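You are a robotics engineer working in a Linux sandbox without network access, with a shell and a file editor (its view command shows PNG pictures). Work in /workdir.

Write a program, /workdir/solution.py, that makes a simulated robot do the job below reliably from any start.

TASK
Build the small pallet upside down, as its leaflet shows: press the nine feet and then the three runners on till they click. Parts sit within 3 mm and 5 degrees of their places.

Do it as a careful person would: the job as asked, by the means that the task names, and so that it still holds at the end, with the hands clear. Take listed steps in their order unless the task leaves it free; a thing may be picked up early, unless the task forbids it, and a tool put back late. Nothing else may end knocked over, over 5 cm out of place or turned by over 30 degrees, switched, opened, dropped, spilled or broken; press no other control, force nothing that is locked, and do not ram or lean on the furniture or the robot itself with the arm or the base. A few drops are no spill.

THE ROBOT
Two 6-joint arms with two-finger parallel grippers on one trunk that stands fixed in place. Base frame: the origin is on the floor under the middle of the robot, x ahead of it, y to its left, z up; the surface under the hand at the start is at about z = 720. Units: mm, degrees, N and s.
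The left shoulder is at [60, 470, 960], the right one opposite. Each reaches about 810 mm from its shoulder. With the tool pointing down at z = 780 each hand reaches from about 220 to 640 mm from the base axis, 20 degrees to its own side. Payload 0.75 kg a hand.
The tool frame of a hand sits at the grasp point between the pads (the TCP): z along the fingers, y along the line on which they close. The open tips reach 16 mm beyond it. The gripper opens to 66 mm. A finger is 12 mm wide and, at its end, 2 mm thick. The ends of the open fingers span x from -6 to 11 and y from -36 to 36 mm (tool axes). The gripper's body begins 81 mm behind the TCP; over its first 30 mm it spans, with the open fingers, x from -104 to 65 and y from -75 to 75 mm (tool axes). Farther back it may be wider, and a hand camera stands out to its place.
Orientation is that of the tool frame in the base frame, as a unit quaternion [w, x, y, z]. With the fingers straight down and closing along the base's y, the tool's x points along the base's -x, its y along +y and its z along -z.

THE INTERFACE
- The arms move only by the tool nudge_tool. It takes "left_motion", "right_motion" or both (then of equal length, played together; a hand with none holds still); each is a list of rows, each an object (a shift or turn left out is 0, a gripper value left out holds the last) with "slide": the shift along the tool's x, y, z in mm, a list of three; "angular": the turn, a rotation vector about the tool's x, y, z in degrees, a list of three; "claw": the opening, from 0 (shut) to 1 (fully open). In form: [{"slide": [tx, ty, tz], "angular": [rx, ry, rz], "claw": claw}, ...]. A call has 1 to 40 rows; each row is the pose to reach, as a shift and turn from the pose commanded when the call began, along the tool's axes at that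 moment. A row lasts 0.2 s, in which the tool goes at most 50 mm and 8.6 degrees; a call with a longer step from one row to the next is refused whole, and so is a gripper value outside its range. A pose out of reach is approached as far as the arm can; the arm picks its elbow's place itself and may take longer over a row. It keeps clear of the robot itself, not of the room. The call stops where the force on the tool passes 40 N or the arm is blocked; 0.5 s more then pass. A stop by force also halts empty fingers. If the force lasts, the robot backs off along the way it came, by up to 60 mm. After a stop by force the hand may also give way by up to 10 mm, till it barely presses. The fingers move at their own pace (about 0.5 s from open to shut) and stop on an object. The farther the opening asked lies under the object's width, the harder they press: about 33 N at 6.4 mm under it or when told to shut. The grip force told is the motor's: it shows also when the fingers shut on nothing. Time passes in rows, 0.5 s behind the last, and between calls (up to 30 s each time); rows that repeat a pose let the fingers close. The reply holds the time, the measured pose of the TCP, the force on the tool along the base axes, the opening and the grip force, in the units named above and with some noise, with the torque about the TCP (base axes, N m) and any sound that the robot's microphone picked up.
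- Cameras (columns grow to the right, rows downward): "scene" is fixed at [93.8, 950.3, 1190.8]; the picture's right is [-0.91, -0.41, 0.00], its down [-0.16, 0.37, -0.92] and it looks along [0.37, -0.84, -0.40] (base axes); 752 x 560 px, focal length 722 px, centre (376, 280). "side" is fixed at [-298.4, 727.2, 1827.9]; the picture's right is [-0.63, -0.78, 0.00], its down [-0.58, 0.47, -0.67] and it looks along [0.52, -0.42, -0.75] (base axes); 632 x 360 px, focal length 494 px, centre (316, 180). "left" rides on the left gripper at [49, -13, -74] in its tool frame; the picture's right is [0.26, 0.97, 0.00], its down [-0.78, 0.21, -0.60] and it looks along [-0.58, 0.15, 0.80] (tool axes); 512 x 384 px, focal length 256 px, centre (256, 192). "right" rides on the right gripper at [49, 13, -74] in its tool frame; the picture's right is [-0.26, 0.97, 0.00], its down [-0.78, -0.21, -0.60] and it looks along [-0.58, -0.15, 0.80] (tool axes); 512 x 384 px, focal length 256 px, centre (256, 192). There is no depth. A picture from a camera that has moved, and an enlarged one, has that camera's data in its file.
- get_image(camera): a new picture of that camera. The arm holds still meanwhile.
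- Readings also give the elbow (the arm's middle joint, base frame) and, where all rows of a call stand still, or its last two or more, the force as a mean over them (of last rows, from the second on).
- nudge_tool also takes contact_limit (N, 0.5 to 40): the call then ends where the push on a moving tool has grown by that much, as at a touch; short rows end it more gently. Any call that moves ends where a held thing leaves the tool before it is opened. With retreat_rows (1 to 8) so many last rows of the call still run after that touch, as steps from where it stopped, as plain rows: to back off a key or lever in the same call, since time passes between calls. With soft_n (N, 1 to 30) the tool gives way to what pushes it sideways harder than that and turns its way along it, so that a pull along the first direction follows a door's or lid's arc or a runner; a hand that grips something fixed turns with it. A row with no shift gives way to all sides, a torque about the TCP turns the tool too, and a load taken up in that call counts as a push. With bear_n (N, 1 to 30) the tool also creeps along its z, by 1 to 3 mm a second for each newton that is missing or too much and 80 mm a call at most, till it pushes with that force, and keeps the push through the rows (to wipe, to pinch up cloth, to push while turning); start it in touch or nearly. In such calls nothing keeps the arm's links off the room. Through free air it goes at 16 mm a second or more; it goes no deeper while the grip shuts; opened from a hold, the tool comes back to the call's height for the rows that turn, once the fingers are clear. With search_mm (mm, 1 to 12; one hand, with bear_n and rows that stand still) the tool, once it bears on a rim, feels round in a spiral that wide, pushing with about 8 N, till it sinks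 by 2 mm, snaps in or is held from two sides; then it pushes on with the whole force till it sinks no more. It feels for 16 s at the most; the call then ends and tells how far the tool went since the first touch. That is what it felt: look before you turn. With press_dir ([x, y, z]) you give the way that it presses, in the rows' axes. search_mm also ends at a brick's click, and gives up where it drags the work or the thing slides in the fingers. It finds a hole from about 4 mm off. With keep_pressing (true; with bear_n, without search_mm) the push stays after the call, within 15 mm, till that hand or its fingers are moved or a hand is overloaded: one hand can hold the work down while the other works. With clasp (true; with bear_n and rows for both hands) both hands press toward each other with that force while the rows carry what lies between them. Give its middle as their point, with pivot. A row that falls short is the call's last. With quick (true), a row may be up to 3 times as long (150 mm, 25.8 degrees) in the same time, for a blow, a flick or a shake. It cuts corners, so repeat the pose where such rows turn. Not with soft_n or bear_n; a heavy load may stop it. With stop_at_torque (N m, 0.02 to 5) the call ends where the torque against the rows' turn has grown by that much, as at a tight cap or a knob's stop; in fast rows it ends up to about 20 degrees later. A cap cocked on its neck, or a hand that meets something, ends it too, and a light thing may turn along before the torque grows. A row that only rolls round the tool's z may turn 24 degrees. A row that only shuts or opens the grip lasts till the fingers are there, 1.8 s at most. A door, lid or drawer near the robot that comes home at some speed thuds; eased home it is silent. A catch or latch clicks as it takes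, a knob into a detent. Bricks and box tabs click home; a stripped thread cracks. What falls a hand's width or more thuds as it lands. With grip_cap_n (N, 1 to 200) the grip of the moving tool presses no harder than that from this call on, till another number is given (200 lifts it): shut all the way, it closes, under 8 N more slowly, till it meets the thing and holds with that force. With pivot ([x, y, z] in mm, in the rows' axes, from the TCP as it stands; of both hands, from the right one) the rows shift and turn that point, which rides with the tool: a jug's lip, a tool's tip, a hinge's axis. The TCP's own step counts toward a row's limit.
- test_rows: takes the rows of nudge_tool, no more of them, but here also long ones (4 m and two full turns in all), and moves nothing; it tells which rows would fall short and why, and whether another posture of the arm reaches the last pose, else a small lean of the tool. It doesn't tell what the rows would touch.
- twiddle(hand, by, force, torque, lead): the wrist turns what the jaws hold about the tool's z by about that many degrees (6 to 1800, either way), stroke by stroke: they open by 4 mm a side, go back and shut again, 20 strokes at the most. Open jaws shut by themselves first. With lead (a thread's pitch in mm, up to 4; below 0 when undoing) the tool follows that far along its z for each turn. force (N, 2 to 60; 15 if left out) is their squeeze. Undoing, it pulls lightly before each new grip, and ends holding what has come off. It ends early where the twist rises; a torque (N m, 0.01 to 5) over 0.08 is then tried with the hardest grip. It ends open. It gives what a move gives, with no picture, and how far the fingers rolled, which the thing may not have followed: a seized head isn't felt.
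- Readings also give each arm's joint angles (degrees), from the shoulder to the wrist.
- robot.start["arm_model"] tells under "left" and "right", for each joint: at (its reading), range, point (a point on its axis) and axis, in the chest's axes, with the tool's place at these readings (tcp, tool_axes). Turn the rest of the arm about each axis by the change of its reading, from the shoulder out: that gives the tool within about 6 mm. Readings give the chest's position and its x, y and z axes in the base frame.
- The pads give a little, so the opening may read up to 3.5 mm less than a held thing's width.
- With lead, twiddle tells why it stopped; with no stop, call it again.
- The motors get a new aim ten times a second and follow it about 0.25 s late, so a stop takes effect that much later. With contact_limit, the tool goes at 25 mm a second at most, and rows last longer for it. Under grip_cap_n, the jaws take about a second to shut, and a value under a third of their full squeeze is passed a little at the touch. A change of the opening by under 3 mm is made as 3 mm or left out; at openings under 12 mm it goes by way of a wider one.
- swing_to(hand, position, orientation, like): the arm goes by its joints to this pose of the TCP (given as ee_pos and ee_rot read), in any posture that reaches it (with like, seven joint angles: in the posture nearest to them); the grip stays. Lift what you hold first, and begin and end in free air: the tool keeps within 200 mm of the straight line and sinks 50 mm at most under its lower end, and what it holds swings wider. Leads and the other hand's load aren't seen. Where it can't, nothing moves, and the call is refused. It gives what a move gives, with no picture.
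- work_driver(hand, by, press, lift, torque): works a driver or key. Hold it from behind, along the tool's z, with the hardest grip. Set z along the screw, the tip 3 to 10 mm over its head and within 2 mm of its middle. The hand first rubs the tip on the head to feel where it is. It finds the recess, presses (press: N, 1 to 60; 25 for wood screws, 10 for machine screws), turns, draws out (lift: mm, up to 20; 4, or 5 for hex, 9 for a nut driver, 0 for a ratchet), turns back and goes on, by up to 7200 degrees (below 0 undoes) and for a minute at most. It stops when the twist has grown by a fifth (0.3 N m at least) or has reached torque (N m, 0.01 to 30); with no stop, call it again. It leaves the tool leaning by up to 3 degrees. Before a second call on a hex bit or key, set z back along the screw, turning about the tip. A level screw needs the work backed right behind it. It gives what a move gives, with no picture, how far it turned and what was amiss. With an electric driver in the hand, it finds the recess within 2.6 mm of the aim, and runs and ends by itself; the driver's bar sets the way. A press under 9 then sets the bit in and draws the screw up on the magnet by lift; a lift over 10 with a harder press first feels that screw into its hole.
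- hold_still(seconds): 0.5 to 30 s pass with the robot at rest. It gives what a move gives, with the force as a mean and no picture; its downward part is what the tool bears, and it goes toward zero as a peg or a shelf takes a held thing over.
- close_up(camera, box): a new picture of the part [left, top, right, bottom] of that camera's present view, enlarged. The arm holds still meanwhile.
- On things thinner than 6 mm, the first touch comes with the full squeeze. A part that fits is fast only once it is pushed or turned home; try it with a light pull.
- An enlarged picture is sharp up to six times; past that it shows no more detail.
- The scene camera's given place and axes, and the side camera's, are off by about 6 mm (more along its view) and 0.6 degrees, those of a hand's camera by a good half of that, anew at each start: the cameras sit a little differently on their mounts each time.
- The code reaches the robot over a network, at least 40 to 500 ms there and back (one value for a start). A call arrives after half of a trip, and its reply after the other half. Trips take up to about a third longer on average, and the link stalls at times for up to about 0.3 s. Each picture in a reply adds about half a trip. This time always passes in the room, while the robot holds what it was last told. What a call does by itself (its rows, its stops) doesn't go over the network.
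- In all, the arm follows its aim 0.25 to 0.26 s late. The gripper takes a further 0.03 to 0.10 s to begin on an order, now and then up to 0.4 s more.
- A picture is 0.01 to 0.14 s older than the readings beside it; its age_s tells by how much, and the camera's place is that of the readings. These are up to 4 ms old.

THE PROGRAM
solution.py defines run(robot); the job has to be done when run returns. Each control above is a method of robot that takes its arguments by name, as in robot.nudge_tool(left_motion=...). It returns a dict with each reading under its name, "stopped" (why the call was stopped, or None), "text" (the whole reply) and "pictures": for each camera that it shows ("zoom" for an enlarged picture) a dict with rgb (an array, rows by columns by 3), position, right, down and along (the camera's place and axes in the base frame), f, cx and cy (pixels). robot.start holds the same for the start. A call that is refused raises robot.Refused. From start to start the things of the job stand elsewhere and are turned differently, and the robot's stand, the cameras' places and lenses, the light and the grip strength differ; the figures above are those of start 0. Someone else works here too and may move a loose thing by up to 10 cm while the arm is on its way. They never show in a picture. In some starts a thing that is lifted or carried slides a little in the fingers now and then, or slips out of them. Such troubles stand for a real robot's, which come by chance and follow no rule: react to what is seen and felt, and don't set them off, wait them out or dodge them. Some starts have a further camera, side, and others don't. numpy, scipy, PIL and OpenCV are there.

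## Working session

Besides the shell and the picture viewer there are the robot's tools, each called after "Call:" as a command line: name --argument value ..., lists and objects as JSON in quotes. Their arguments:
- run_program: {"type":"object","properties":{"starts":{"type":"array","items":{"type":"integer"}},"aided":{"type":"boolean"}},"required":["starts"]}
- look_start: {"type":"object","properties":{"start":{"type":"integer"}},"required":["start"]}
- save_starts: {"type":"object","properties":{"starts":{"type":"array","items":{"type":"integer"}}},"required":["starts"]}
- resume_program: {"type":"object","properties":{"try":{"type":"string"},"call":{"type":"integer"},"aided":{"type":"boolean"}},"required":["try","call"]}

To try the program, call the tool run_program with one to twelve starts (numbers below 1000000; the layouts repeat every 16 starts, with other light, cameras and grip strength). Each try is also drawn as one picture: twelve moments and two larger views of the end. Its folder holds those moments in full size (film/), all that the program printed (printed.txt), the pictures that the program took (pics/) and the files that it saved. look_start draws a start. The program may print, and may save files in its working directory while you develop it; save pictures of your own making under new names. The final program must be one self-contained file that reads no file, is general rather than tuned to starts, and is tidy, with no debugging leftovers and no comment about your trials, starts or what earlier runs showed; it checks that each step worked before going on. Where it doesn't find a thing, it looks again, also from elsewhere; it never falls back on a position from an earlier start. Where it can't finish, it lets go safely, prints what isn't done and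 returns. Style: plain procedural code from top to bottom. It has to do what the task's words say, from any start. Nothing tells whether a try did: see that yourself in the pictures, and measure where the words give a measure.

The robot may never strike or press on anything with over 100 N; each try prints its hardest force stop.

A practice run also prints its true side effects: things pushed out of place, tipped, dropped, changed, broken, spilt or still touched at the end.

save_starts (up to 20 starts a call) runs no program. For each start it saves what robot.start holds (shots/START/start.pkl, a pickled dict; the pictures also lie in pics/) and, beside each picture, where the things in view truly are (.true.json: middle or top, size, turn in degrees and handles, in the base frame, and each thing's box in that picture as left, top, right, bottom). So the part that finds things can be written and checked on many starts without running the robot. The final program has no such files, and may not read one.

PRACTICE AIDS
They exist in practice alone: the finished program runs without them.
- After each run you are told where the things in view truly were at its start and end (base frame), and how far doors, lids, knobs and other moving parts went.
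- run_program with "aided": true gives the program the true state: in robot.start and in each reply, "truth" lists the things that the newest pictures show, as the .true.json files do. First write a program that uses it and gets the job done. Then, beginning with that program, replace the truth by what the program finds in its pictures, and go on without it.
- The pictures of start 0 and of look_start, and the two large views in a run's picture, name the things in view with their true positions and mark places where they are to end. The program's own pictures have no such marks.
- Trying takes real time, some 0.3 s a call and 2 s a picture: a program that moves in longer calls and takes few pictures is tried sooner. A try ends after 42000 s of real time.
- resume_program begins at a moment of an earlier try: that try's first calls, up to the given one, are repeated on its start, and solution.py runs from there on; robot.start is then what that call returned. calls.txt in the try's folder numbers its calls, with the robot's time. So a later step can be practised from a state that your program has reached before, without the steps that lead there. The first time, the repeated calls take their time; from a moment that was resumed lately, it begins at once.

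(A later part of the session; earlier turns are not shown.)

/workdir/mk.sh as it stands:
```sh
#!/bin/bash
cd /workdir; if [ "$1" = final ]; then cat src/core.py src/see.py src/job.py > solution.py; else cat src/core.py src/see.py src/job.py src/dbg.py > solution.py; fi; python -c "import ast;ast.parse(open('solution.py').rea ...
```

```bash
cd /workdir && cat src/see.py
```

```text
# ---------------------------------------------------------------- shapes in pictures

def circle(radius, z, count=28):
    angles = np.linspace(0, 2 * np.pi, count, endpoint=False)
    return np.stack([radius * np.cos(angles), radius * np.sin(angles), np.full(count, z)], 1)


def stadium(radius, z):
    ends = circle(radius, z, 40)
    sides = [[x, y, z] for x in np.arange(-110.0, 111.0, 10.0) for y in (-radius, radius)]
    return np.vstack([ends + np.outer(np.sign(ends[:, 0] + 1e-6), [120.0, 0, 0]), sides])


# A shape is a list of convex pieces. A foot's origin is its middle, a runner's the middle of its top.
FOOT = [np.vstack([circle(12.5, -32), circle(15, -29.5), circle(15, -20)]),
        np.vstack([circle(24.5, -20), circle(24.5, -17.5), circle(22, -10.5)]),
        np.vstack([circle(22, -10.5), circle(21, 18), circle(21, 31), circle(20, 32)])]
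FOOT_TOP = [circle(21, 32)]
FOOT_HOLE = [circle(15.3, 29.8)]
RUNNER = [np.vstack([stadium(24, 0), stadium(24, -14)])]
RUNNER_PEGS = [np.vstack([circle(12.5, -26), circle(15, -23.5), circle(15, -14)]) + [x, 0, 0]
               for x in (-ROW_X, 0, ROW_X)]

# How well a shape's edges must show for a match, and how far they are sought in each round of a fit.
FOOT_SCORE = 0.55
RUNNER_SCORE = 0.5
SURE_SCORE = 0.62
WIDE_REACHES = (12, 10, 8, 6, 4, 3, 2, 1.5)
FINE_REACHES = (2.5, 2, 1.5, 1, 1)


def finger_points(width):
    """Corners of the two fingers in the tool's axes."""
    corners = np.array([[x * half, y, z] for x in (-1, 1) for half, y, z in
                        ((6.5, 0, 16), (6.5, 3, 16), (26, 1, -50), (26, 30, -50), (26, 1, -62), (26, 34, -62))])
    return [(corners + [0, width / 2, 0]) * [1, side, 1] for side in (-1, 1)]


def blank_out(free, view, points, margin):
    """Clears the mask free where a convex body shows in a view, and over a margin in pixels."""
    pixels, depth = project(view, points)
    if depth.min() > 1:
        hull = cv2.convexHull(np.round(pixels).astype(np.int32))
        cv2.fillConvexPoly(free, hull, 0)
        cv2.polylines(free, [hull], True, 0, 2 * margin)


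def layers(view):
    """A view's darkness and yellowness, and the mask of what the fingers don't hide."""
    if "dark" not in view:
        rgb = cv2.GaussianBlur(view["rgb"], (0, 0), 0.7)
        bluish = np.maximum(cv2.GaussianBlur(rgb[..., 2] - 1.15 * rgb[..., 0], (0, 0), 0.8) - 3, 0)
        view["dark"] = -np.log(rgb.mean(2) + 2 * bluish + 8)
        view["yellow"] = 4 * np.maximum(rgb[..., :2].min(2) - rgb[..., 2], 0) / (rgb.sum(2) + 200)
        view["free"] = np.zeros(rgb.shape[:2], np.float32)
        view["free"][3:-3, 3:-3] = 1
        place, axes = view["tool"]
        for finger in finger_points(view["width"]):
            blank_out(view["free"], view, finger @ axes.T + place, 5)
    return view


def without(view, feet):
    """A view in which these feet are masked out."""
    free = view["free"].copy()
    for foot in feet:
        for piece in FOOT:
            blank_out(free, view, piece @ foot["axes"].T + foot["place"], 1)
    return dict(view, free=free)


def outline(view, shape, place, axes, spacing=3.0):
    """Points about every few mm along a shape's outline in a view, and their outward normals in the picture."""
    rims = []
    for piece in shape:
        points = piece @ axes.T + place
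        pixels, depth = project(view, points)
        if depth.min() < 12:
            points, pixels = points[depth >= 12], pixels[depth >= 12]
        if len(points) < 8:
            return np.zeros((0, 3)), np.zeros((0, 2))
        order = cv2.convexHull(pixels.astype(np.float32), returnPoints=False)[:, 0]
        order = np.r_[order, order[0]]
        sides = unit(np.diff(pixels[order], axis=0))
        rims.append((points[order], pixels[order], np.stack([sides[:, 1], -sides[:, 0]], 1)))
    all_points, all_normals = [], []
    for k, (points, _, normals) in enumerate(rims):
        rays = unit(points[1:] + points[:-1] - 2 * view["place"])
        marks = np.r_[0, np.cumsum(np.linalg.norm(np.cross(np.diff(points, axis=0), rays), axis=1))]
        stations = np.arange(spacing / 2, marks[-1], spacing)
        side = np.searchsorted(marks, stations) - 1
        points = np.stack([np.interp(stations, marks, coordinate) for coordinate in points.T], 1)
        pixels, depth = project(view, points)
        outer = np.ones(len(points), bool)
        for _, corners, outward in rims[:k] + rims[k + 1:]:
            outer &= (pixels @ outward.T - (corners[:-1] * outward).sum(1)).max(1) > -0.1 * view["f"] / depth
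        all_points.append(points[outer])
        all_normals.append(normals[side][outer])
    return np.vstack(all_points), np.vstack(all_normals)


def edge_marks(view, shape, place, axes):
    """A shape's edges in a view, with signs: 1 where the layer is higher inside, -1 where lower, 0 where either."""
    points, normals = outline(view, shape, place, axes)
    marks = [(points, normals, np.ones(len(points)))]
    if shape is FOOT and unit(view["place"] - place - 32 * axes[:, 2]) @ axes[:, 2] > 0.2:
        lit = axes[2, 2] > 0.7
        marks[0][2][lit & ((points - place) @ axes[:, 2] > 30.5)] = 0
        in_the_open = lit and np.linalg.norm(view["place"] - place - 32 * axes[:, 2]) > 105
        for ring, sign in ((FOOT_HOLE, 1), (FOOT_TOP, -1))[:1 + int(in_the_open)]:
            points, normals = outline(view, ring, place, axes)
            outward = unit((points - place) @ axes[:, :2]) @ axes[:, :2].T
            shown = sign * (outward * unit(view["place"] - points)).sum(1) < -0.05
            marks.append((points[shown], normals[shown], np.full(shown.sum(), sign)))
    return [np.concatenate(column) for column in zip(*marks)]


def edge_steps(image, pixels, step, signs):
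    rise = sample(image, pixels - step) - sample(image, pixels + step)
    return np.where(signs == 0, np.abs(rise) - 0.05, signs * rise)


def layer_of(view, shape):
    return view["dark" if shape is FOOT else "yellow"]


def edge_scores(views, shape, place, axes, shifts, gap):
    """How well a shape's edges show in the views for each shift, from -1 to 1."""
    total, count = np.zeros(len(shifts)), np.zeros(len(shifts))
    for view in views:
        points, normals, signs = edge_marks(view, shape, place, axes)
        if len(points):
            pixels, depth = project(view, points + shifts[:, None])
            step = normals * np.maximum(gap * view["f"] / np.maximum(depth, 20), 1.2)[..., None]
            seen = sample(view["free"], pixels) > 0.99
            total += (seen * np.tanh(edge_steps(layer_of(view, shape), pixels, step, signs) / 0.15)).sum(1)
            count += seen.sum(1)
    return total / (count + 15)


def fit_shape(views, shape, place, axes, frame, spread, reaches):
    """The pose near the given one at which a shape's edges match the views; spread is its doubt along frame's axes."""
    frame = np.kron(np.eye(2), frame)
    prior = frame @ np.diag(np.array(spread, float) ** -2) @ frame.T
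    first_place, first_axes = place, axes
    for reach in reaches:
        pulls, bodies, misses, heights = [], [], [], []
        for view in views:
            points, normals, signs = edge_marks(view, shape, place, axes)
            if not len(points):
                continue
            pixels, depth = project(view, points)
            scale = (view["f"] / depth)[:, None]
            offsets = np.linspace(-reach, reach, 21)
            line = pixels[:, None] + normals[:, None] * (offsets * scale)[..., None]
            step = (normals * np.maximum(0.5 * scale, 1.0))[:, None]
            offset, height = peaks(edge_steps(layer_of(view, shape), line, step, signs[:, None]), offsets)
            found = (sample(view["free"], line).min(1) > 0.99) & (height > 0.04)
            local = (points - view["place"]) @ view["axes"]
            pull = np.c_[normals, -(normals * local[:, :2]).sum(1) / depth] @ view["axes"].T
            pulls.append(pull[found])
            bodies.append(points[found] - place)
            misses.append(offset[found])
            heights.append(height[found])
        if not pulls:
            break
        jacobian = np.c_[np.vstack(pulls), np.radians(np.cross(np.vstack(bodies), np.vstack(pulls)))]
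        miss, strength = np.concatenate(misses), np.minimum(np.concatenate(heights) / 0.2, 1.0)
        so_far = np.r_[place - first_place, turn_of(axes @ first_axes.T)]
        step = np.zeros(6)
        for _ in range(5):
            weight = strength / (1 + ((miss - jacobian @ step) / (0.25 * reach + 0.1)) ** 2)
            step = np.linalg.solve(jacobian.T @ (jacobian * weight[:, None]) + prior,
                                   jacobian.T @ (weight * miss) - prior @ so_far)
        place, axes = place + step[:3], turn(step[3:]) @ axes
    score = edge_scores(views, shape, place, axes, np.zeros((1, 3)), 1.0)
    return {"shape": shape, "place": place, "axes": axes, "score": score[0]}


def shifts_within(span, step):
    shifts = plane_grid((0, 0), span, span, 0.0, step).reshape(-1, 3)
    return shifts[np.linalg.norm(shifts, axis=1) <= span + 0.1]


# ---------------------------------------------------------------- finding feet

def is_standing(foot):
    return foot["axes"][2, 2] > 0.95


def count_sure(parts):
    return sum(part["score"] > SURE_SCORE for part in parts)


def refit_foot(views, foot, reaches=(3, 2, 1.5)):
    if is_standing(foot):
        return fit_shape(views, FOOT, foot["place"], np.eye(3), np.eye(3), (10, 10, 2, 0.01, 0.01, 0.01), reaches)
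    lies_flat = abs(foot["axes"][2, 2]) < 0.2 and floor_under(foot["place"]) < RIB_Z
    frame, spread = about_z(heading(foot["axes"][:, 2])), (10, 10, 2, 0.01, 3 if lies_flat else 10, 10)
    return fit_shape(views, FOOT, foot["place"], foot["axes"], frame, spread, reaches)


def resting_at(spot, axes):
    """A foot in an attitude on what is under a spot; on the deck it sinks between the ribs."""
    floor, height = floor_under(spot), -(np.vstack(FOOT) @ axes[2]).min()
    return {"place": np.r_[spot[:2], floor + (height + 1 if floor < RIB_Z else 23)], "axes": axes}


def is_grey(views, place):
    """Whether the views show something dark and without colour at a place."""
    shares = []
    for view in views:
        pixels = project(view, place + shifts_within(10, 5)[None])[0]
        free = sample(view["free"], pixels) > 0.99
        rgb = sample(view["rgb"], pixels)[free]
        if len(rgb):
            shares.append(np.mean(np.ptp(rgb, axis=1) < 12 + 0.35 * rgb.max(1)))
    return bool(shares) and np.median(shares) > 0.7


def match_foot(views, guesses, span, taken=()):
    """The best match of a foot within span of one of these poses, which share a spot, and off the taken places."""
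    shifts, tries = shifts_within(span, 3.0), []
    for other in taken:
        shifts = shifts[np.linalg.norm((guesses[0]["place"] + shifts - other)[:, :2], axis=1) > 38]
    if not len(shifts):
        return dict(guesses[0], score=0.0)
    for guess in guesses:
        scores = edge_scores(views, FOOT, guess["place"], guess["axes"], shifts, 2.2)
        tries.append((scores.max(), len(tries), dict(guess, place=guess["place"] + shifts[scores.argmax()])))
    fits = [refit_foot(views, foot, (4, 3, 2, 1.5)) for _, _, foot in sorted(tries, reverse=True)[:6]]
    best = max(fits, key=lambda fit: fit["score"])
    return best if is_grey(views, best["place"]) else dict(best, score=0.0)


def dark_spots(views, centre, half_x, half_y):
    """Places where the views agree on something dark and foot-sized, the plainest first."""
    step = 4.0
    grid = plane_grid(centre, half_x, half_y, 755.0, step)
    total, count = np.zeros(grid.shape[:2], np.float32), np.zeros(grid.shape[:2], np.float32)
    for view in views:
        pixels = project(view, grid)[0]
        free, dark = sample(view["free"], pixels), sample(view["dark"], pixels)
        near, wide = [cv2.GaussianBlur(np.dstack([free * dark, free]), (0, 0), blur / step) for blur in (10, 32)]
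        steep = unit(view["place"] - grid)[..., 2].astype(np.float32)
        weight = np.maximum(near[..., 1] - 0.6, 0) * steep ** 4
        total += weight * np.minimum(near[..., 0] / (near[..., 1] + 1e-4) - wide[..., 0] / (wide[..., 1] + 1e-4), 0.5)
        count += weight
    strength = cv2.GaussianBlur(total / (count + 0.02), (0, 0), 1.0)
    i, j = np.nonzero((strength >= cv2.dilate(strength, np.ones((7, 7), np.uint8))) & (strength > 0.08))
    return grid[i, j][np.argsort(-strength[i, j])][:40]


def find_feet(views, centre, half_x, half_y, seated, expected):
    """The loose feet that the views show in an area: first the upright ones, then in what is left the fallen ones."""
    yaw_steps = {0: 360, 22: 30, 45: 20, 70: 20, 93: 15, 135: 30, 180: 360}
    any_attitude = [about_z(yaw) @ about_y(tilt) for tilt, step in yaw_steps.items() for yaw in range(0, 360, step)]
    feet = []
    for attitudes, least in [([np.eye(3)], SURE_SCORE)] + 3 * [(any_attitude, FOOT_SCORE)]:
        rest, found, count = [without(view, seated + feet) for view in views], [], len(feet)
        for spot in dark_spots(rest, centre, half_x, half_y):
            patch = spot + shifts_within(30, 15)[None]
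            near = [view for view in rest if sample(view["free"], project(view, patch)[0]).mean() > 0.3]
            if near:
                guesses = [resting_at(spot, axes) for axes in attitudes]
                found.append(match_foot(near, guesses, 30, [foot["place"] for foot in seated + feet]))
        for foot in sorted(found, key=lambda foot: -foot["score"]):
            apart = all(np.linalg.norm((foot["place"] - other["place"])[:2]) > 38 for other in feet)
            if apart and foot["score"] > least:
                feet.append(foot)
        if attitudes is any_attitude and (len(feet) == count or count_sure(feet) >= expected):
            break
    return feet


# ---------------------------------------------------------------- finding runners

def refit_runner(views, runner, reaches=(6, 4, 3, 2, 1.5)):
    """Fits a runner at its expected height, slope and lengthwise place, unless another matches clearly better."""
    axes, frame = runner["axes"], about_z(heading(runner["axes"][:, 0]))
    slides = np.arange(-110, 111, 2.0)
    scores = edge_scores(views, RUNNER, runner["place"], axes, np.outer(slides, axes[:, 0]), 2.0) + 0.08 * (slides == 0)
    place = runner["place"] + slides[scores.argmax()] * axes[:, 0]
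    kept, free = [fit_shape(views, RUNNER, place, axes, frame, spread, reaches)
                  for spread in ((15, 15, 0.3, 0.1, 0.05, 5), (15, 15, 3, 1, 1, 5))]
    return free if free["score"] > kept["score"] + 0.035 else kept


def fit_rolled_runner(views, runner):
    """The best match of a runner that leans or lies on its side near a level one."""
    fits, frame = [], about_z(heading(runner["axes"][:, 0]))
    for roll in (-90, -50, -25, 25, 50, 90):
        axes = frame @ turn([roll, 0, 0])
        place = np.r_[runner["place"][:2], floor_under(runner["place"]) + 17 + 8 * abs(axes[2, 1])] + 9 * axes[:, 2]
        fits.append(fit_shape(views, RUNNER + RUNNER_PEGS, place, axes, frame, (15, 15, 8, 8, 2, 5), WIDE_REACHES))
    return dict(max(fits, key=lambda fit: fit["score"]), shape=RUNNER)


def find_runners(views, centre, half_x, half_y):
    """All runners that the views show in an area."""
    step, found = 4.0, []
    cells = plane_grid((0, 0), 160, 160, 0.0, step)
    for height in (749.0, 770.0, 815.0):
        grid = plane_grid(centre, half_x, half_y, height, step)
        total, count = np.zeros(grid.shape[:2], np.float32), np.zeros(grid.shape[:2], np.float32)
        for view in views:
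            pixels = project(view, grid)[0]
            weight = sample(view["free"], pixels) * unit(view["place"] - grid)[..., 2].astype(np.float32) ** 4
            total += weight * np.clip(sample(view["yellow"], pixels) / 0.4, 0, 1)
            count += weight
        yaws, maps = np.arange(-90, 90, 4), []
        for yaw in yaws:
            local = np.abs(cells @ about_z(yaw))
            beyond = np.hypot(np.maximum(local[..., 0] - 120, 0), local[..., 1]) - 24
            inside, border = beyond < 0, (beyond > 4) & (beyond < 16)
            pattern = (inside / inside.sum() - border / border.sum()).astype(np.float32)
            maps.append(cv2.filter2D(total / (count + 0.01), -1, pattern, borderType=cv2.BORDER_CONSTANT))
        best = np.max(maps, 0)
        for i, j in zip(*np.nonzero((best >= cv2.dilate(best, np.ones((11, 11), np.uint8))) & (best > 0.25))):
            axes = about_z(yaws[np.argmax([scores[i, j] for scores in maps])])
            runner = fit_shape(views, RUNNER, grid[i, j], axes, axes, (30, 15, 15, 0.1, 3, 6), WIDE_REACHES)
            if runner["place"][2] < 760 and floor_under(runner["place"]) < RIB_Z:
                runner = refit_runner(views, {"place": np.r_[runner["place"][:2], TRAY_Z + 26],
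                                              "axes": about_z(heading(runner["axes"][:, 0]))})
            if runner["score"] < 0.85:
                rolled = fit_rolled_runner(views, runner)
                runner = rolled if rolled["score"] > runner["score"] + 0.08 else runner
            found.append(runner)
    runners = []
    for runner in sorted(found, key=lambda runner: -runner["score"]):
        gaps = [np.cross(runner["place"] - other["place"], other["axes"][:, 0])[2] for other in runners]
        if runner["score"] > RUNNER_SCORE and all(abs(gap) > 35 for gap in gaps):
            runners.append(runner)
    return runners


# ---------------------------------------------------------------- looking while holding a part

def fit_load(view, load):
    """The pose in the tool's axes of a held part, which may have slid or turned a little or far between the pads."""
    grasp, frame = view["tool"]
    shape, held_place, held_axes = load["shape"], grasp + frame @ load["place"], frame @ load["axes"]
    spread = (8, 2, 8, 2, 10, 2) if shape is FOOT else (1, 1.5, 1, 1, 8, 2)
    firm = np.minimum(spread, (2, 2, 2, 1, 0.5, 1))
    best = fit_shape([view], shape, held_place, held_axes, frame, firm, FINE_REACHES)
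    for scale in (1, 3):
        if shape is FOOT:
            shifts = shifts_within(12 * scale, 1.5)[:, [0, 2, 1]]
            swings = [about_y(angle) for angle in range(-24 * scale, 24 * scale + 1, 4)]
        else:
            shifts = np.outer(np.arange(-11 - 3 * scale, 4 + 3 * scale), load["axes"][:, 2])
            swings = [about_y(angle) for angle in range(-12 * scale, 12 * scale + 1, 3)]
            if load["tries"] > 1:
                swings += [turn(side * angle * load["axes"][:, 0]) for angle in (8, 13, 18, 23) for side in (-1, 1)]
        fits = []
        for swing in swings:
            place, axes = grasp + frame @ swing @ load["place"], frame @ swing @ load["axes"]
            place = place + frame @ shifts[edge_scores([view], shape, place, axes, shifts @ frame.T, 1.0).argmax()]
            fits.append(fit_shape([view], shape, place, axes, frame, spread, FINE_REACHES))
        slid = max(fits, key=lambda fit: fit["score"] - 0.005 / scale * np.linalg.norm(
            np.r_[fit["place"] - held_place, turn_of(fit["axes"] @ held_axes.T)]))
        if slid["score"] > best["score"] + 0.08:
            best = slid
        if best["score"] > SURE_SCORE:
            break
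    return dict(best, place=frame.T @ (best["place"] - grasp), axes=frame.T @ best["axes"])


def follow_deck(view, x, y, parts):
    """Renews the deck's pose from a view, truest around its point (x, y); tells whether the deck seems in its place."""
    deck, feet = world["deck"], [part for part in parts if part["shape"] is FOOT]
    near = fit_camera_to_deck(view, deck, (4, 2.5, 2), (2, 0.4), feet)
    wide = fit_camera_to_deck(view, deck, (9, 9, 6, 4, 2.5, 2), (6, 0.7), feet)
    fit = wide if wide["matches"] > 1.2 * near["matches"] + 10 else near
    if fit["matches"] < 25 or fit["share"] < 0.68:
        return fit["share"] >= 0.55
    swing = view["axes"] @ fit["axes"].T
    seen = view["place"] + swing @ (on_deck(deck, x, y, DECK_Z) - fit["place"])
    yaw = deck[2] + turn_of(swing)[2]
    world["deck"] = np.r_[(seen - about_z(yaw) @ [x, y, 0.0])[:2], yaw]
    return True
```

```bash
cd /workdir && cat src/job.py
```

```text
# ---------------------------------------------------------------- planning

def goal_at(shape, place, axes, on_the_deck, cost=0.0, seat=False):
    """A pose for a part, in the deck's axes or the base's; a seat is one where the part is pressed home."""
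    return {"shape": shape, "place": np.array(place, float), "axes": axes,
            "on_deck": on_the_deck, "cost": cost, "seat": seat}


def part_at(goal):
    deck = world["deck"] if goal["on_deck"] else np.zeros(3)
    return {"shape": goal["shape"], "place": on_deck(deck, *goal["place"]), "axes": about_z(deck[2]) @ goal["axes"]}


def goal_of(part):
    """The goal that a part fills where it lies."""
    if floor_under(part["place"]) < RIB_Z:
        return goal_at(part["shape"], part["place"], part["axes"], False)
    return goal_at(part["shape"], in_deck(part["place"]), about_z(-world["deck"][2]) @ part["axes"], True)


def hold(shape, point, tilt, roll=0.0, back=0.0, claw=1.0, cost=0.0):
    """A way to hold a part at one of its points, given as the part's pose in the tool's axes."""
    axes = (pointing(0.0, tilt) @ about_z(roll)).T
    return {"shape": shape, "place": back * UP - axes @ point, "axes": axes, "claw": claw, "cost": cost}


STANDING_HOLDS = [hold(FOOT, [0, 0, 14], tilt, cost=0.4 * tilt) for tilt in range(10, 56, 5)]
RAISING_HOLDS = [hold(FOOT, [0, 0, 8], 50, back=back, cost=1.5 * back) for back in (0, 3)]
LYING_HOLDS = [hold(FOOT, [0, 0, 8], tilt, roll, back, 0.9, 0.3 * abs(tilt - 90) + 1.5 * back)
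               for tilt in range(50, 141, 10) for roll in (0, 180) for back in (2, 6, 10)]
RUNNER_HOLDS = [hold(RUNNER, [x, 0, z], tilt, claw=0.92, cost=0.4 * tilt - 0.5 * x + 5 * (z + 3))
                for tilt in range(12, 37, 4) for x in (0, -12, -24) for z in (-3, 5)]

# Places on the deck where one hand can leave a part for the other: a foot in a cell, a runner's pegs on cross ribs.
FOOT_STOPS = [goal_at(FOOT, [-59.15, y, 762], np.eye(3), True) for y in (-105, -63, 63, 105)]
RUNNER_STOPS = [goal_at(RUNNER, [-34.5, side * y, RIB_Z + 26], about_z(side * yaw), True,
                        0.2 * abs(y - 84) + 0.5 * abs(yaw))
                for side in (-1, 1)
                for y, yaw in ((62, 0), (72, 0), (84, 0), (96, 0), (106, 0), (72, 10), (84, 10), (96, -10))]
LYING_STOPS = [goal_at(FOOT, [-59.15, y, RIB_Z + 23], about_z(yaw) @ about_y(90), True)
               for y in (-84, -60, 60, 84) for yaw in (0, 180)]


def gap_to(part, points):
    local = (points - part["place"]) @ part["axes"]
    if part["shape"] is FOOT:
        beyond = np.c_[np.hypot(local[:, 0], local[:, 1]) - 23, np.abs(local[:, 2]) - 32]
    else:
        beyond = np.abs(local + 13 * UP) - [144, 24, 13]
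    return (np.linalg.norm(np.maximum(beyond, 0), axis=1) + np.minimum(beyond.max(1), 0)).min()


def pose_cost(hand, place, axes, points, parts):
    """How poor a tool pose is: near the arm's limits, with a straight wrist, or close to other things."""
    reach = max(reach_of(hand, place, axes), reach_of(hand, place - 40 * axes[:, 2], axes))
    if reach > 602:
        return IMPOSSIBLE
    q, drawn_back = joints_for(hand, place, axes), joints_for(hand, place - 80 * axes[:, 2], axes)
    wrist = place - (HAND_LENGTH + 80) * axes[:, 2] - true_shoulder(hand)
    cost = 0.03 * max(reach - 560, 0) ** 2 + 0.05 * max(240 - np.hypot(*wrist[:2]), 140 - wrist[0], 0) ** 2
    cost += 0.1 * max(28 - q[4], 0) ** 2 + 0.1 * (abs(q[3]) + abs(q[5])) + 20 * abs(axes[2, 1])
    cost += (np.maximum(np.maximum(JOINT_LOW - q, q - JOINT_HIGH) + 10, 0) ** 2).sum()
    cost += (np.maximum(np.maximum(JOINT_LOW - drawn_back, drawn_back - JOINT_HIGH) + 6, 0) ** 2).sum()
    cost += 0.5 * max(np.abs(q - drawn_back)[3:].max() - 30, 0)
    cost += sum(60 for p, a in world["failed"] if np.linalg.norm(p - place) < 25 and np.trace(a.T @ axes) > 2.9)
    points = points @ axes.T + place
    gaps = [(points[:, 2] - floor_under(points)).min()]
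    gaps += [gap_to(part, points) for part in parts if np.linalg.norm(part["place"] - place) < 280]
    x, y, z = in_deck(points[points[:, 2] > 775]).T
    into_leaflet = np.where(np.abs(y - 50) < 250, x - 175 - 0.5 * (z - TABLE_Z), 0).max(initial=0)
    return cost + into_leaflet + sum(0.3 * max(10 - gap, 0) ** 2 + 10 * max(1 - gap, 0) for gap in gaps)


def tool_pose(load, part, spin):
    axes = part["axes"] @ about_z(spin) @ load["axes"].T
    return part["place"] - axes @ load["place"], axes


def best_spin(hand, load, part, others):
    """The cost of the best way to have a held part in a pose, and its turn about the part's own axis."""
    points, choices = hand_points(66 * load["claw"]), [(IMPOSSIBLE, 0)]
    for spin in range(0, 360, 10 if part["shape"] is FOOT else 180):
        place, axes = tool_pose(load, part, spin)
        if axes[2, 2] < -0.55:
            choices.append((pose_cost(hand, place, axes, points, others), spin))
    return min(choices)


def seated_parts():
    return [part_at(seat) for seat in world["fitted"]]


def parts_besides(part):
    return [other for other in world["loose"] if other is not part] + seated_parts()


def plan(hand, part, holds, goals, others):
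    """The cheapest of these holds and goals for one hand."""
    best = {"cost": IMPOSSIBLE}
    for load in holds:
        cost, spin = best_spin(hand, load, part, others)
        for goal in goals:
            total = cost + load["cost"] + goal["cost"]
            if total < best["cost"]:
                total += best_spin(hand, load, part_at(goal), others)[0]
            if total < best["cost"]:
                best = {"cost": total, "hand": hand, "load": load, "spin": spin, "goal": goal, "holds": holds}
    return best


def cheapest(plans):
    return min(plans, key=lambda choice: choice["cost"])


def bench_goals(others, height, attitudes):
    """Poses on the places of the tray that have been cleared."""
    spots = [np.r_[spot, TRAY_Z + height] for spot in world["bench"]]
    spots = [spot for spot in spots if all(gap_to(other, spot[None]) > 38 for other in others)]
    return [goal_at(FOOT, spot, axes, False, 0.1 * np.linalg.norm(spot[:2] - np.mean(world["bench"], 0)))
            for spot in spots for axes in attitudes]


def is_vacant(pose, part):
    """Whether a part in this pose would keep clear of the other loose ones."""
    points = np.vstack(pose["shape"]) @ pose["axes"].T + pose["place"]
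    return all(gap_to(other, points) > 8 for other in world["loose"] if other is not part)


def route_to_seat(part, seat, others):
    """The next move of an upright part: to its seat, or to a stop where the other hand takes it over."""
    holds, stops = (STANDING_HOLDS, FOOT_STOPS) if part["shape"] is FOOT else (RUNNER_HOLDS, RUNNER_STOPS)
    stops = [stop for stop in stops if is_vacant(part_at(stop), part)]
    plans = [plan(hand, part, holds, [seat], others) for hand in SIDE]
    if cheapest(plans)["cost"] > 40:
        for hand, second in (("left", "right"), ("right", "left")):
            goals = [dict(stop, cost=stop["cost"] + 15 + plan(second, part_at(stop), holds, [seat], others)["cost"])
                     for stop in stops]
            plans.append(plan(hand, part, holds, goals, others))
    return cheapest(plans)


def route_to_upright(foot, others):
    """The next move of a fallen foot: onto its peg, or to a place where it lies handier for that."""
    raising = plan("left", foot, RAISING_HOLDS, bench_goals(others, 32, [np.eye(3)]), others)
    if raising["cost"] < 55:
        return raising
    goals = bench_goals(others, 23, [about_z(yaw) @ about_y(93) for yaw in range(0, 360, 30)])
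    for goal in goals:
        goal["cost"] += best_spin("left", RAISING_HOLDS[-1], part_at(goal), others)[0]
    laying = plan("left", foot, LYING_HOLDS, sorted(goals, key=lambda goal: goal["cost"])[:12], others)
    if laying["cost"] < FEASIBLE or floor_under(foot["place"]) < RIB_Z:
        return cheapest([raising, dict(laying, cost=laying["cost"] + 10)])
    goals = [dict(stop, cost=plan("left", part_at(stop), LYING_HOLDS[::3], [stop], others)["cost"])
             for stop in LYING_STOPS]
    return plan("right", foot, LYING_HOLDS, goals, others)


def next_move(seat):
    """The loose part to take next for a seat, and the plan for it; parts on the deck go first, fallen ones last."""
    parts = [part for part in world["loose"] if part["shape"] is seat["shape"]]
    onward = np.array([1, 0.2, 0] if seat["shape"] is FOOT else [0, -1, 0])
    parts.sort(key=lambda part: (floor_under(part["place"]) < RIB_Z, not is_standing(part), part["place"] @ onward))
    choices = []
    for part in parts:
        others = parts_besides(part)
        fallen = part["shape"] is FOOT and not is_standing(part)
        choices.append(dict(route_to_upright(part, others) if fallen else route_to_seat(part, seat, others), part=part))
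        if choices[-1]["cost"] < FEASIBLE:
            break
    if not choices or cheapest(choices)["cost"] > 2 * FEASIBLE:
        raise Mishap("no part for the next seat is in sight and within reach")
    return cheapest(choices)


# ---------------------------------------------------------------- looking round

# Where a hand looks from: place from the deck's middle (y toward the hand's side), height and tilt.
FOOT_STATIONS = [(-150, 260, 950, -15), (-150, 420, 950, -15), (-10, 430, 950, -12), (110, 380, 940, 0),
                 (110, 220, 940, 5), (-10, 250, 950, -12)]
RUNNER_STATIONS = [(-90, 300, 960, -15), (-60, 400, 960, -15)]
DECK_STATIONS = [(-170, 110, 950, -10), (-30, 130, 950, -5), (-70, 20, 940, 10), (-190, 0, 950, -5)]


def look_from(robot, hand, station, jitter=0.0):
    x, y, z, tilt = station
    place = on_deck(world["deck"], x + jitter, SIDE[hand] * y - jitter, z)
    axes = pointing(bearing(hand, place), tilt)
    travel(robot, hand, within_reach(hand, place, axes, 570.0), axes)
    return look(robot, hand)


def use_hand(robot, hand):
    """Takes the other hand out of the way."""
    park(robot, "right" if hand == "left" else "left")


def find_deck(robot, hand):
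    for station in DECK_STATIONS:
        view = look_from(robot, hand, station)
        fit = locate_from_deck(view, 140, 30)
        if fit:
            swing = view["axes"] @ fit["axes"].T
            world["deck"] = np.r_[(view["place"] - swing @ (fit["place"] - DECK_Z * UP))[:2], heading(swing[:, 0])]
            return
    raise Trouble("the deck can't be found")


def survey(robot, shape, expected):
    """Finds the loose parts of a kind: on and around their tray and, if some are missing, on the deck as well."""
    hand, stations = ("left", FOOT_STATIONS) if shape is FOOT else ("right", RUNNER_STATIONS)
    other = "right" if hand == "left" else "left"
    views, jitter = [], 25.0 * (world["surveys"] % 3) * (-1) ** world["surveys"]
    world["surveys"] += 1
    for eye, places in ((hand, stations), (hand, DECK_STATIONS), (other, DECK_STATIONS)):
        use_hand(robot, eye)
        views += [look_from(robot, eye, station, jitter) for station in places]
        if places is DECK_STATIONS and not follow_deck(views[-3], 0.0, 0.0, seated_parts()):
            find_deck(robot, eye)
        low, high = (-260, 620) if places is DECK_STATIONS else (120, 620)
        centre = world["deck"][:2] + [40, SIDE[hand] * (low + high) / 2]
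        if shape is FOOT:
            found = find_feet(views, centre, 300, (high - low) / 2, seated_parts(), expected)
        else:
            found = [runner for runner in find_runners(views, centre, 300, (high - low) / 2)
                     if all(np.linalg.norm(runner["place"] - other["place"]) > 20 for other in seated_parts())]
        world["loose"] = sorted(found, key=lambda part: -part["score"])[:expected]
        if count_sure(found) >= expected:
            break


def sight_pose(hand, part):
    """A tool pose from which the hand's camera sees a part well."""
    if part["shape"] is RUNNER:
        axes = pointing(wrap(heading(part["axes"][:, 0]), 180), 0)
        return within_reach(hand, part["place"] + axes @ [120, 0, -160], axes, 575.0), axes
    for tilt in range(5, 41, 5):
        axes = pointing(bearing(hand, part["place"]), tilt)
        place = part["place"] + axes @ [12, 0, -108]
        place[2] = max(place[2], 858.0)
        if reach_of(hand, place, axes) < 572:
            break
    return within_reach(hand, place, axes), axes


def refit(views, part):
    return refit_foot(views, part, (4, 3, 2, 1.5)) if part["shape"] is FOOT else refit_runner(views, part)


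def inspect(robot, hand, part, claw=None):
    """Looks at a part from close by and renews its pose; gives the view."""
    travel(robot, hand, *sight_pose(hand, part), claw)
    view = look(robot, hand)
    if part["shape"] is FOOT:
        yaws = [0] if is_standing(part) else [0, -15, 15, -30, 30, 180]
        seen = match_foot([view], [dict(part, axes=about_z(yaw) @ part["axes"]) for yaw in yaws], 15)
    else:
        seen = refit_runner([view], part, WIDE_REACHES)
    if seen["score"] < 0.45:
        raise Mishap("a part is not where it was")
    part.update(seen)
    return view


# ---------------------------------------------------------------- handling parts

def take(robot, choice):
    """Picks up the chosen part."""
    hand, part = choice["hand"], choice["part"]
    use_hand(robot, hand)
    first_view = inspect(robot, hand, part, 1.0)
    choice = plan(hand, part, choice["holds"], [choice["goal"]], parts_besides(part))
    if choice["cost"] > 2 * FEASIBLE:
        raise Mishap("a part can't be gripped where it lies")
    load = choice["load"]
    place, axes = tool_pose(load, part, choice["spin"])
    world["failed"].append((place, axes))
    travel(robot, hand, place - 80 * axes[:, 2], axes, load["claw"])
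    move(robot, hand, place - 55 * axes[:, 2], axes)
    view = look(robot, hand)
    part.update(refit([first_view, view], part))
    seen = refit([view], part)
    if seen["score"] < 0.3 or np.linalg.norm(seen["place"] - part["place"]) > 8:
        raise Mishap("a part has moved")
    place, axes = tool_pose(load, part, choice["spin"])
    move(robot, hand, place - 28 * axes[:, 2], axes, 15.0)
    settle(robot, hand, place, axes, 2.0)
    set_claw(robot, hand, 0.0)
    if abs(arms[hand]["width"] - (44.5 if part["shape"] is FOOT else 47.0)) > 5:
        raise Mishap("the grip missed a part")
    world["failed"].pop()
    offset = (part["place"] - tool(hand)[0]) @ tool(hand)[1] * [1, 0, 1]
    pitch = turn_of(tool(hand)[1].T @ axes)[1]
    arms[hand]["load"] = dict(load, place=offset, axes=about_y(pitch) @ load["axes"], tries=0,
                              goal=choice["goal"], origin=goal_of(part), grasp=(place, axes))
    world["loose"] = [other for other in world["loose"] if other is not part]


def tip_back(robot, runner):
    """Pushes a runner that leans or lies on its side over onto its pegs."""
    toward_pegs = -unit(runner["axes"][:, 2] * [1, 1, 0])
    touch, ways = runner["place"] + (20 * abs(runner["axes"][2, 1]) - 7) * UP, []
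    for hand in SIDE:
        for tilt in range(0, 41, 10):
            axes = pointing(wrap(heading(runner["axes"][:, 0]), 180), tilt)
            for along in (0, -60, 60):
                middle = touch + along * runner["axes"][:, 0] - 16 * axes[:, 2]
                places = [middle + push * toward_pegs for push in (-25, 50)]
                cost = sum(pose_cost(hand, place, axes, hand_points(0), parts_besides(runner)) for place in places)
                ways.append({"cost": cost + 0.2 * abs(along), "hand": hand, "places": places, "axes": axes})
    way = cheapest(ways)
    if way["cost"] > 2 * FEASIBLE:
        raise Mishap("a runner that lies on its side can't be reached")
    hand, (first, last), axes = way["hand"], way["places"], way["axes"]
    use_hand(robot, hand)
    travel(robot, hand, first + 70 * UP, axes, 0.0)
    settle(robot, hand, first + 40 * UP, axes, 4.0)
    settle(robot, hand, first, axes, 3.0)
    move(robot, hand, last, axes, 6.0, False)
    move(robot, hand, last + 70 * UP, axes, 20.0, False)
    raise Mishap("a runner had to be tipped back onto its pegs")


def held_part(hand):
    load, (place, axes) = arms[hand]["load"], tool(hand)
    return {"shape": load["shape"], "place": place + axes @ load["place"], "axes": axes @ load["axes"]}


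def line_up(robot, hand, goal, spin):
    """Brings the held part just over a goal, looking at both on the way; gives the tool's pose at the goal."""
    load = arms[hand]["load"]
    place, axes = tool_pose(load, part_at(goal), spin)
    travel(robot, hand, within_reach(hand, np.r_[place[:2], max(place[2] + 60, 868)], axes, 592.0), axes)
    for height in (38.0, 20.0):
        view = look(robot, hand)
        seen = fit_load(view, load)
        if seen["score"] > 0.45:
            swing = np.linalg.norm(turn_of(seen["axes"] @ load["axes"].T))
            load.update(place=seen["place"], axes=seen["axes"])
            if swing > 15:
                raise Mishap("a part has turned in the fingers")
        if goal["on_deck"] and not follow_deck(view, *goal["place"][:2], parts_besides(None) + [held_part(hand)]):
            before = world["deck"]
            find_deck(robot, hand)
            if np.abs(world["deck"] - before).max() > 3:
                raise Mishap("the deck has moved")
            travel(robot, hand, *view["tool"])
        place, axes = tool_pose(load, part_at(goal), spin)
        move(robot, hand, place + (height + 12) * UP, axes, 20.0)
        settle(robot, hand, place + height * UP, axes, 4.0 if height > 20 else 2.0)
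    return place, axes


def press(robot, hand, place, axes, force):
    """Pushes the held part toward its seat and eases off in one call; gives how far it then stands over its seat."""
    seated = solve_joints(hand, arms[hand]["q"], place, axes)
    per_newton = np.degrees(np.degrees(chain(hand, seated)[2][:3].T @ -UP) / 1000 / JOINT_STIFFNESS)
    touching = seated + arms[hand]["bias"] + [0, 1.2, 0, 0, 0, 0]
    pushes = [force / 2] + [force] * 4 + [force / 2, 2]
    send(robot, hand, [chain(hand, touching + push * per_newton)[:2] for push in pushes])
    return tool(hand)[0][2] - place[2]


def let_go(robot, hand, claw=1.0):
    """Opens the fingers, centres them again if the hand springs aside, and draws them back."""
    arms[hand]["load"] = None
    place, axes = tool(hand)
    set_claw(robot, hand, claw)
    if abs((tool(hand)[0] - place) @ axes[:, 1]) > 3:
        move(robot, hand, place, axes, 15.0)
    move(robot, hand, place - 55 * axes[:, 2], axes, 20.0, False)


def press_home(robot, hand, place, axes):
    """Presses harder step by step till the held part clicks; tells whether it did."""
    snaps = world["snaps"]
    for force in (11, 17, 23, 29, 35, 40, 46):
        height = press(robot, hand, place, axes, force)
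        if world["snaps"] > snaps or height > 7:
            break
    if world["snaps"] > snaps and height > 2:
        press(robot, hand, place, axes, 29)
    arms[hand]["lead"][:] = 0
    send(robot, hand, [chain(hand, command_for(hand, arms[hand]["q"]) - JOINT_SAG)[:2]] * 2)
    return world["snaps"] > snaps


def set_down(robot, hand):
    """Lowers the held part step by step where it was taken from, till it touches, and lets it go."""
    place, axes = arms[hand]["load"]["grasp"]
    travel(robot, hand, place + 56 * UP, axes)
    for height in range(48, -9, -8):
        before = tool(hand)[0][2]
        move(robot, hand, place + height * UP, axes, 10.0, False)
        if height < 48 and before - tool(hand)[0][2] < 3:
            break
    let_go(robot, hand, arms[hand]["load"]["claw"])


def deliver(robot, hand):
    """Puts the held part down at its goal, or presses it home if that is its seat; after two misses, puts it back."""
    load, snaps = arms[hand]["load"], world["snaps"]
    load["tries"] += 1
    for goal, most_tries in ((load["goal"], 2), (load["origin"], 3)):
        cost, spin = best_spin(hand, load, part_at(goal), parts_besides(None))
        if load["tries"] <= most_tries and cost < 2 * FEASIBLE:
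            break
    else:
        set_down(robot, hand)
        raise Mishap("a part has been set down by feel")
    place, axes = line_up(robot, hand, goal, spin)
    move(robot, hand, place + (2.0 if goal["seat"] else -1.5) * UP, axes, 10.0, False)
    if goal["seat"] and world["snaps"] == snaps and not press_home(robot, hand, place, axes):
        raise Mishap("a part doesn't click into its seat")
    if not goal["seat"] and tool(hand)[0][2] > place[2] + 7:
        raise Mishap("a part doesn't go down into its place")
    part = part_at(goal)
    world["fitted" if goal["seat"] else "loose"].append(goal if goal["seat"] else part)
    let_go(robot, hand, 1.0 if goal["seat"] else load["claw"])
    if goal is load["origin"]:
        raise Mishap("a part has been put back")
    if goal["seat"]:
        seen = refit([look(robot, hand)], part)
        if seen["score"] < 0.4 or np.linalg.norm(seen["place"] - part["place"]) > 8:
            try:
                inspect(robot, hand, part)
            except Mishap:
                world["fitted"].pop()
                raise


def fill_seat(robot, seat, remaining):
    """Moves parts until one is pressed into the seat; looks round again after whatever goes wrong."""
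    count, mishaps, must_look = len(world["fitted"]), 0, not world["loose"]
    for _ in range(24):
        try:
            if not any(arm["load"] for arm in arms.values()):
                if must_look:
                    clear_hands(robot)
                    survey(robot, seat["shape"], remaining)
                    must_look = False
                    note_bench()
                for part in world["loose"]:
                    steepest = 0.3 if floor_under(part["place"]) < RIB_Z else 0.6
                    if part["shape"] is RUNNER and abs(part["axes"][2, 1]) > steepest:
                        tip_back(robot, part)
                take(robot, next_move(seat))
            deliver(robot, "left" if arms["left"]["load"] else "right")
        except Mishap as mishap:
            print("trying again:", mishap)
            mishaps += 1
            must_look = not any(arm["load"] for arm in arms.values())
        if len(world["fitted"]) > count:
            return
        if mishaps >= 10:
            break
    raise Trouble("no part could be pressed into the next seat")


def note_bench():
    """Keeps the places where the feet first stood, for standing fallen ones up later."""
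    if not world["bench"]:
        spots = np.array([part["place"][:2] for part in world["loose"] if is_standing(part)])
        world["bench"] = [0.8 * spot + 0.2 * spots.mean(0) for spot in spots]


def clear_hands(robot):
    for hand in SIDE:
        if tool(hand)[0][2] < 835 or arms[hand]["width"] < 55:
            let_go(robot, hand)


def stop_safely(robot):
    """Sets a held part down where it was taken from, and takes both hands away."""
    for hand, arm in arms.items():
        try:
            if arm["load"]:
                set_down(robot, hand)
        except Mishap as mishap:
            print(mishap)
    clear_hands(robot)
    for hand in SIDE:
        park(robot, hand)


def run(robot):
    set_up(robot)
    seats = [goal_at(FOOT, [x, y, FOOT_SEAT_Z], np.eye(3), True, seat=True) for x, y in SOCKETS]
    seats += [goal_at(RUNNER, [0, y, RUNNER_SEAT_Z], np.eye(3), True, seat=True) for y in (COLUMN_Y, 0, -COLUMN_Y)]
    try:
        for hand in ("left", "right"):
            use_hand(robot, hand)
            calibrate(robot, hand, hand == "right")
        for number, seat in enumerate(seats):
            world["loose"] = [part for part in world["loose"] if part["shape"] is seat["shape"]]
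            fill_seat(robot, seat, sum(later["shape"] is seat["shape"] for later in seats[number:]))
        print("The pallet is built.")
    except (Trouble, Mishap, robot.Refused) as trouble:
        done = len(world["fitted"])
        print(f"Not finished ({trouble}): {max(9 - done, 0)} feet and {min(12 - done, 3)} runners are not pressed on.")
    try:
        stop_safely(robot)
    except (Mishap, robot.Refused) as trouble:
        print("The hands could not be parked:", trouble)
```

```bash
cd /workdir && cat src/dbg.py; rm -rf runs/*/pics; df -h /workdir | tail -1; ls runs | tail
```

```text
import pickle, time
np.set_printoptions(precision=1,suppress=True,linewidth=170)
DBG={'n':0,'views':[],'t':0,'td':None}
LOGF=open('log.txt','w')
def L(*a): print(*a,file=LOGF,flush=True)
def err(hand,p,R):
    a,b=tool(hand); return np.r_[a-p,turn_of(b@R.T)]
def pack(view):
    v={k:x for k,x in view.items() if k in('place','axes','f','centre','q','width','tool')};v['jpg']=cv2.imencode('.png',view['rgb'].astype('u1'))[1];return v
def strip(p): return dict(p,shape='FOOT' if p['shape'] is FOOT else 'RUNNER',goal=None,origin=None,aimed=None)
def truth(robot,name,place):
    if 'truth' not in robot.start: return ''
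    T=robot.get_image(camera='scene')['truth'];dk=[t for t in T if t['name']=='pallet deck']
    if not dk or DBG['td'] is None: return ''
    td,wd=DBG['td'];W=lambda p:on_deck(wd,*(about_z(-td[2])@(np.array(p)-[td[0],td[1],0])))
    ts=[t for t in T if t['name']==name]
    d=np.r_[W(dk[0]['centre'])[:2]-world['deck'][:2],wrap(dk[0]['yaw']+90-td[2]+wd[2]-world['deck'][2],180)]
    if not ts: return f'deckerr {d}'
    t=min(ts,key=lambda t:np.linalg.norm(W(t['centre'])-place))
    return f"TRUE-est {W(t['centre'])+[0,0,13*(name=='pallet runner')]-place} tilt {t['tilt']} yaw {wrap(t['yaw']+90-td[2]+wd[2],180):.1f} deckerr {d}"
def nm(p): return 'pallet foot' if p['shape'] is FOOT else 'pallet runner'
_note=note
def note(r):
    DBG['t']=r.get('time');DBG['n']+=1;DBG['r']=r
    e=[l for l in r['text'].split('\n') if not l.startswith(('left_','right_','chest','time','left joints','right joints','stops so far'))]
    if e: L('      >>',DBG['n'],[x[:150] for x in e])
    return _note(r)
_look=look
def look(robot,hand):
    v=_look(robot,hand);k=len(DBG['views']);DBG['views'].append(k);DBG['n']+=1
    pickle.dump(dict(pack(v),hand=hand,deck=world['deck'],nfit=len(world['fitted']),loose=[strip(p) for p in world['loose']],load=arms[hand]['load'] and strip(arms[hand]['load'])),open(f'v{k:03d}.pkl','wb'));v['k']=k;return v
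_cal=calibrate
def calibrate(robot,hand,k):
    _cal(robot,hand,k);L('calibrated',hand,arms[hand]['calibration'],world['deck'])
    if 'truth' in robot.start and hand=='left':
        dk=[t for t in robot.start['truth'] if t['name']=='pallet deck'][0];DBG['td']=(np.array(dk['centre'][:2]+[wrap(dk['yaw']+90,180)]),world['deck'].copy())
_survey=survey
def survey(robot,shape,n):
    k=len(DBG['views']);_survey(robot,shape,n);L('survey views',k,len(DBG['views']),'expected',n,[f"{p['place'].round(0)} t{np.degrees(np.arccos(p['axes'][2,2])):.0f} {p['score']:.2f}" for p in world['loose']])
_next=next_move
def next_move(seat):
    t=time.process_time();c=_next(seat);g=c['goal']
    L(f"t={DBG['t']} call~{DBG['n']} SEAT {len(world['fitted'])} {c['hand']} {c['part']['place']} -> {g['place']} seat={g['seat']} cost {c['cost']:.0f} tilt {np.degrees(np.arccos(-c['load']['axes'][2,2])):.0f} cpu {time.process_time()-t:.1f}");return c
_refit=refit
def refit(views,part):
    s=_refit(views,part);L('   refit',[v['k'] for v in views],s['place']-part['place'],f"{s['score']:.2f}");return s
_inspect=inspect
def inspect(robot,hand,part,claw=None):
    p=part['place'].copy();v=_inspect(robot,hand,part,claw);L('   inspect',v['k'],part['place']-p,f"{part['score']:.2f}",truth(robot,nm(part),part['place']));return v
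_settle=settle
def settle(robot,hand,p,R,tol):
    n=DBG['n'];_settle(robot,hand,p,R,tol);L('   settle',DBG['n']-n,err(hand,p,R),'q',arms[hand]['q'].round(0),f'reach {reach_of(hand,p,R):.0f}')
_take=take
def take(robot,c):
    _take(robot,c);a=arms[c['hand']];L('   took',a['width'],a['load']['place'])
_fl=fit_load
def fit_load(view,load):
    s=_fl(view,load);L('   load',view['k'],s['place']-load['place'],turn_of(s['axes']@load['axes'].T),f"{s['score']:.2f}");return s
_fd=follow_deck
def follow_deck(view,x,y,parts):
    d=world['deck'].copy();ok=_fd(view,x,y,parts);L('   deck',ok,world['deck']-d,DBG['fit']);return ok
_fc=fit_camera_to_deck
def fit_camera_to_deck(*a):
    f=_fc(*a);DBG['fit']=(f['matches'],f['ring_matches'],round(float(f['share']),2));return f
_lu=line_up
def line_up(robot,hand,g,s):
    arms[hand]['load']['aimed']=g;r=_lu(robot,hand,g,s);ld=arms[hand]['load'];p,R=tool(hand);L('   lined',truth(robot,nm(ld),p+R@ld['place']));return r
_press=press
def press(robot,hand,p,R,u):
    e=err(hand,p,R);h=_press(robot,hand,p,R,u);L('   press',u,f'h {h:.1f} before',e[:3],'after',err(hand,p,R),DBG['r'][hand+'_wrist_force']);return h
_lg=let_go
def let_go(robot,hand,claw=1.0):
    ld=arms[hand]['load'];p,R=tool(hand);_lg(robot,hand,claw)
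    if ld: L('   let go at',p+R@ld['place']-part_at(ld.get('aimed',ld['goal']))['place'],truth(robot,nm(ld),part_at(ld.get('aimed',ld['goal']))['place']))
_mi=Mishap.__init__
def mi(self,m): _mi(self,m);L('!!! MISHAP',m,'call~',DBG['n'],'view',len(DBG['views'])-1,'t',DBG['t'])
Mishap.__init__=mi
_tr=travel
DBG['tm']=[]
def travel(robot,hand,p,R,claw=None):
    _tr(robot,hand,p,R,claw);m=np.linalg.norm(tool(hand)[0]-p);b=np.abs(arms[hand]['bias']-JOINT_SAG).max()
    if m>11 or b>1.8: L(f'   travel miss {m:.0f} bias {b:.1f}',hand)
_ra=renew_aim
def renew_aim(hand):
    L('   RENEW',hand,arms[hand]['bias']);_ra(hand)
_sc=set_claw
def set_claw(robot,hand,claw):
    p,R=tool(hand);_sc(robot,hand,claw)
    if claw>0: L('   spring',(tool(hand)[0]-p)@R)
/dev/vda        252G  3.4G   78G   5% /
030_start200
030_start201
030_start202
030_start203
030_start204
030_start205
030_start206
030_start207
031_start201
031_start204
```

```bash
cd /workdir && ./mk.sh final && awk 'length>120{print FILENAME": "FNR}' solution.py; python - <<'E'
import ast,re
s=open('solution.py').read()
t=ast.parse(s)
names=[]
for n in t.body:
    if isinstance(n,(ast.FunctionDef,ast.ClassDef)): names.append(n.name)
    elif isinstance(n,ast.Assign):
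        for x in n.targets:
            if isinstance(x,ast.Name): names.append(x.id)
for n in names:
    if len(re.findall(r'\b'+n+r'\b',s))<2: print('unused',n)
for f in [n for n in t.body if isinstance(n,ast.FunctionDef)]:
    st={x.id for x in ast.walk(f) if isinstance(x,ast.Name) and isinstance(x.ctx,ast.Store)}|{a.arg for a in f.args.args}
    ld={x.id for x in ast.walk(f) if isinstance(x,ast.Name) and isinstance(x.ctx,ast.Load)}
    u=st-ld-{'_'}
    if u: print(f.name,u)
print(len(s.splitlines()))
E
mkdir -p src_v22 && cp src/*.py src_v22/
```

```text
unused run
1537
```

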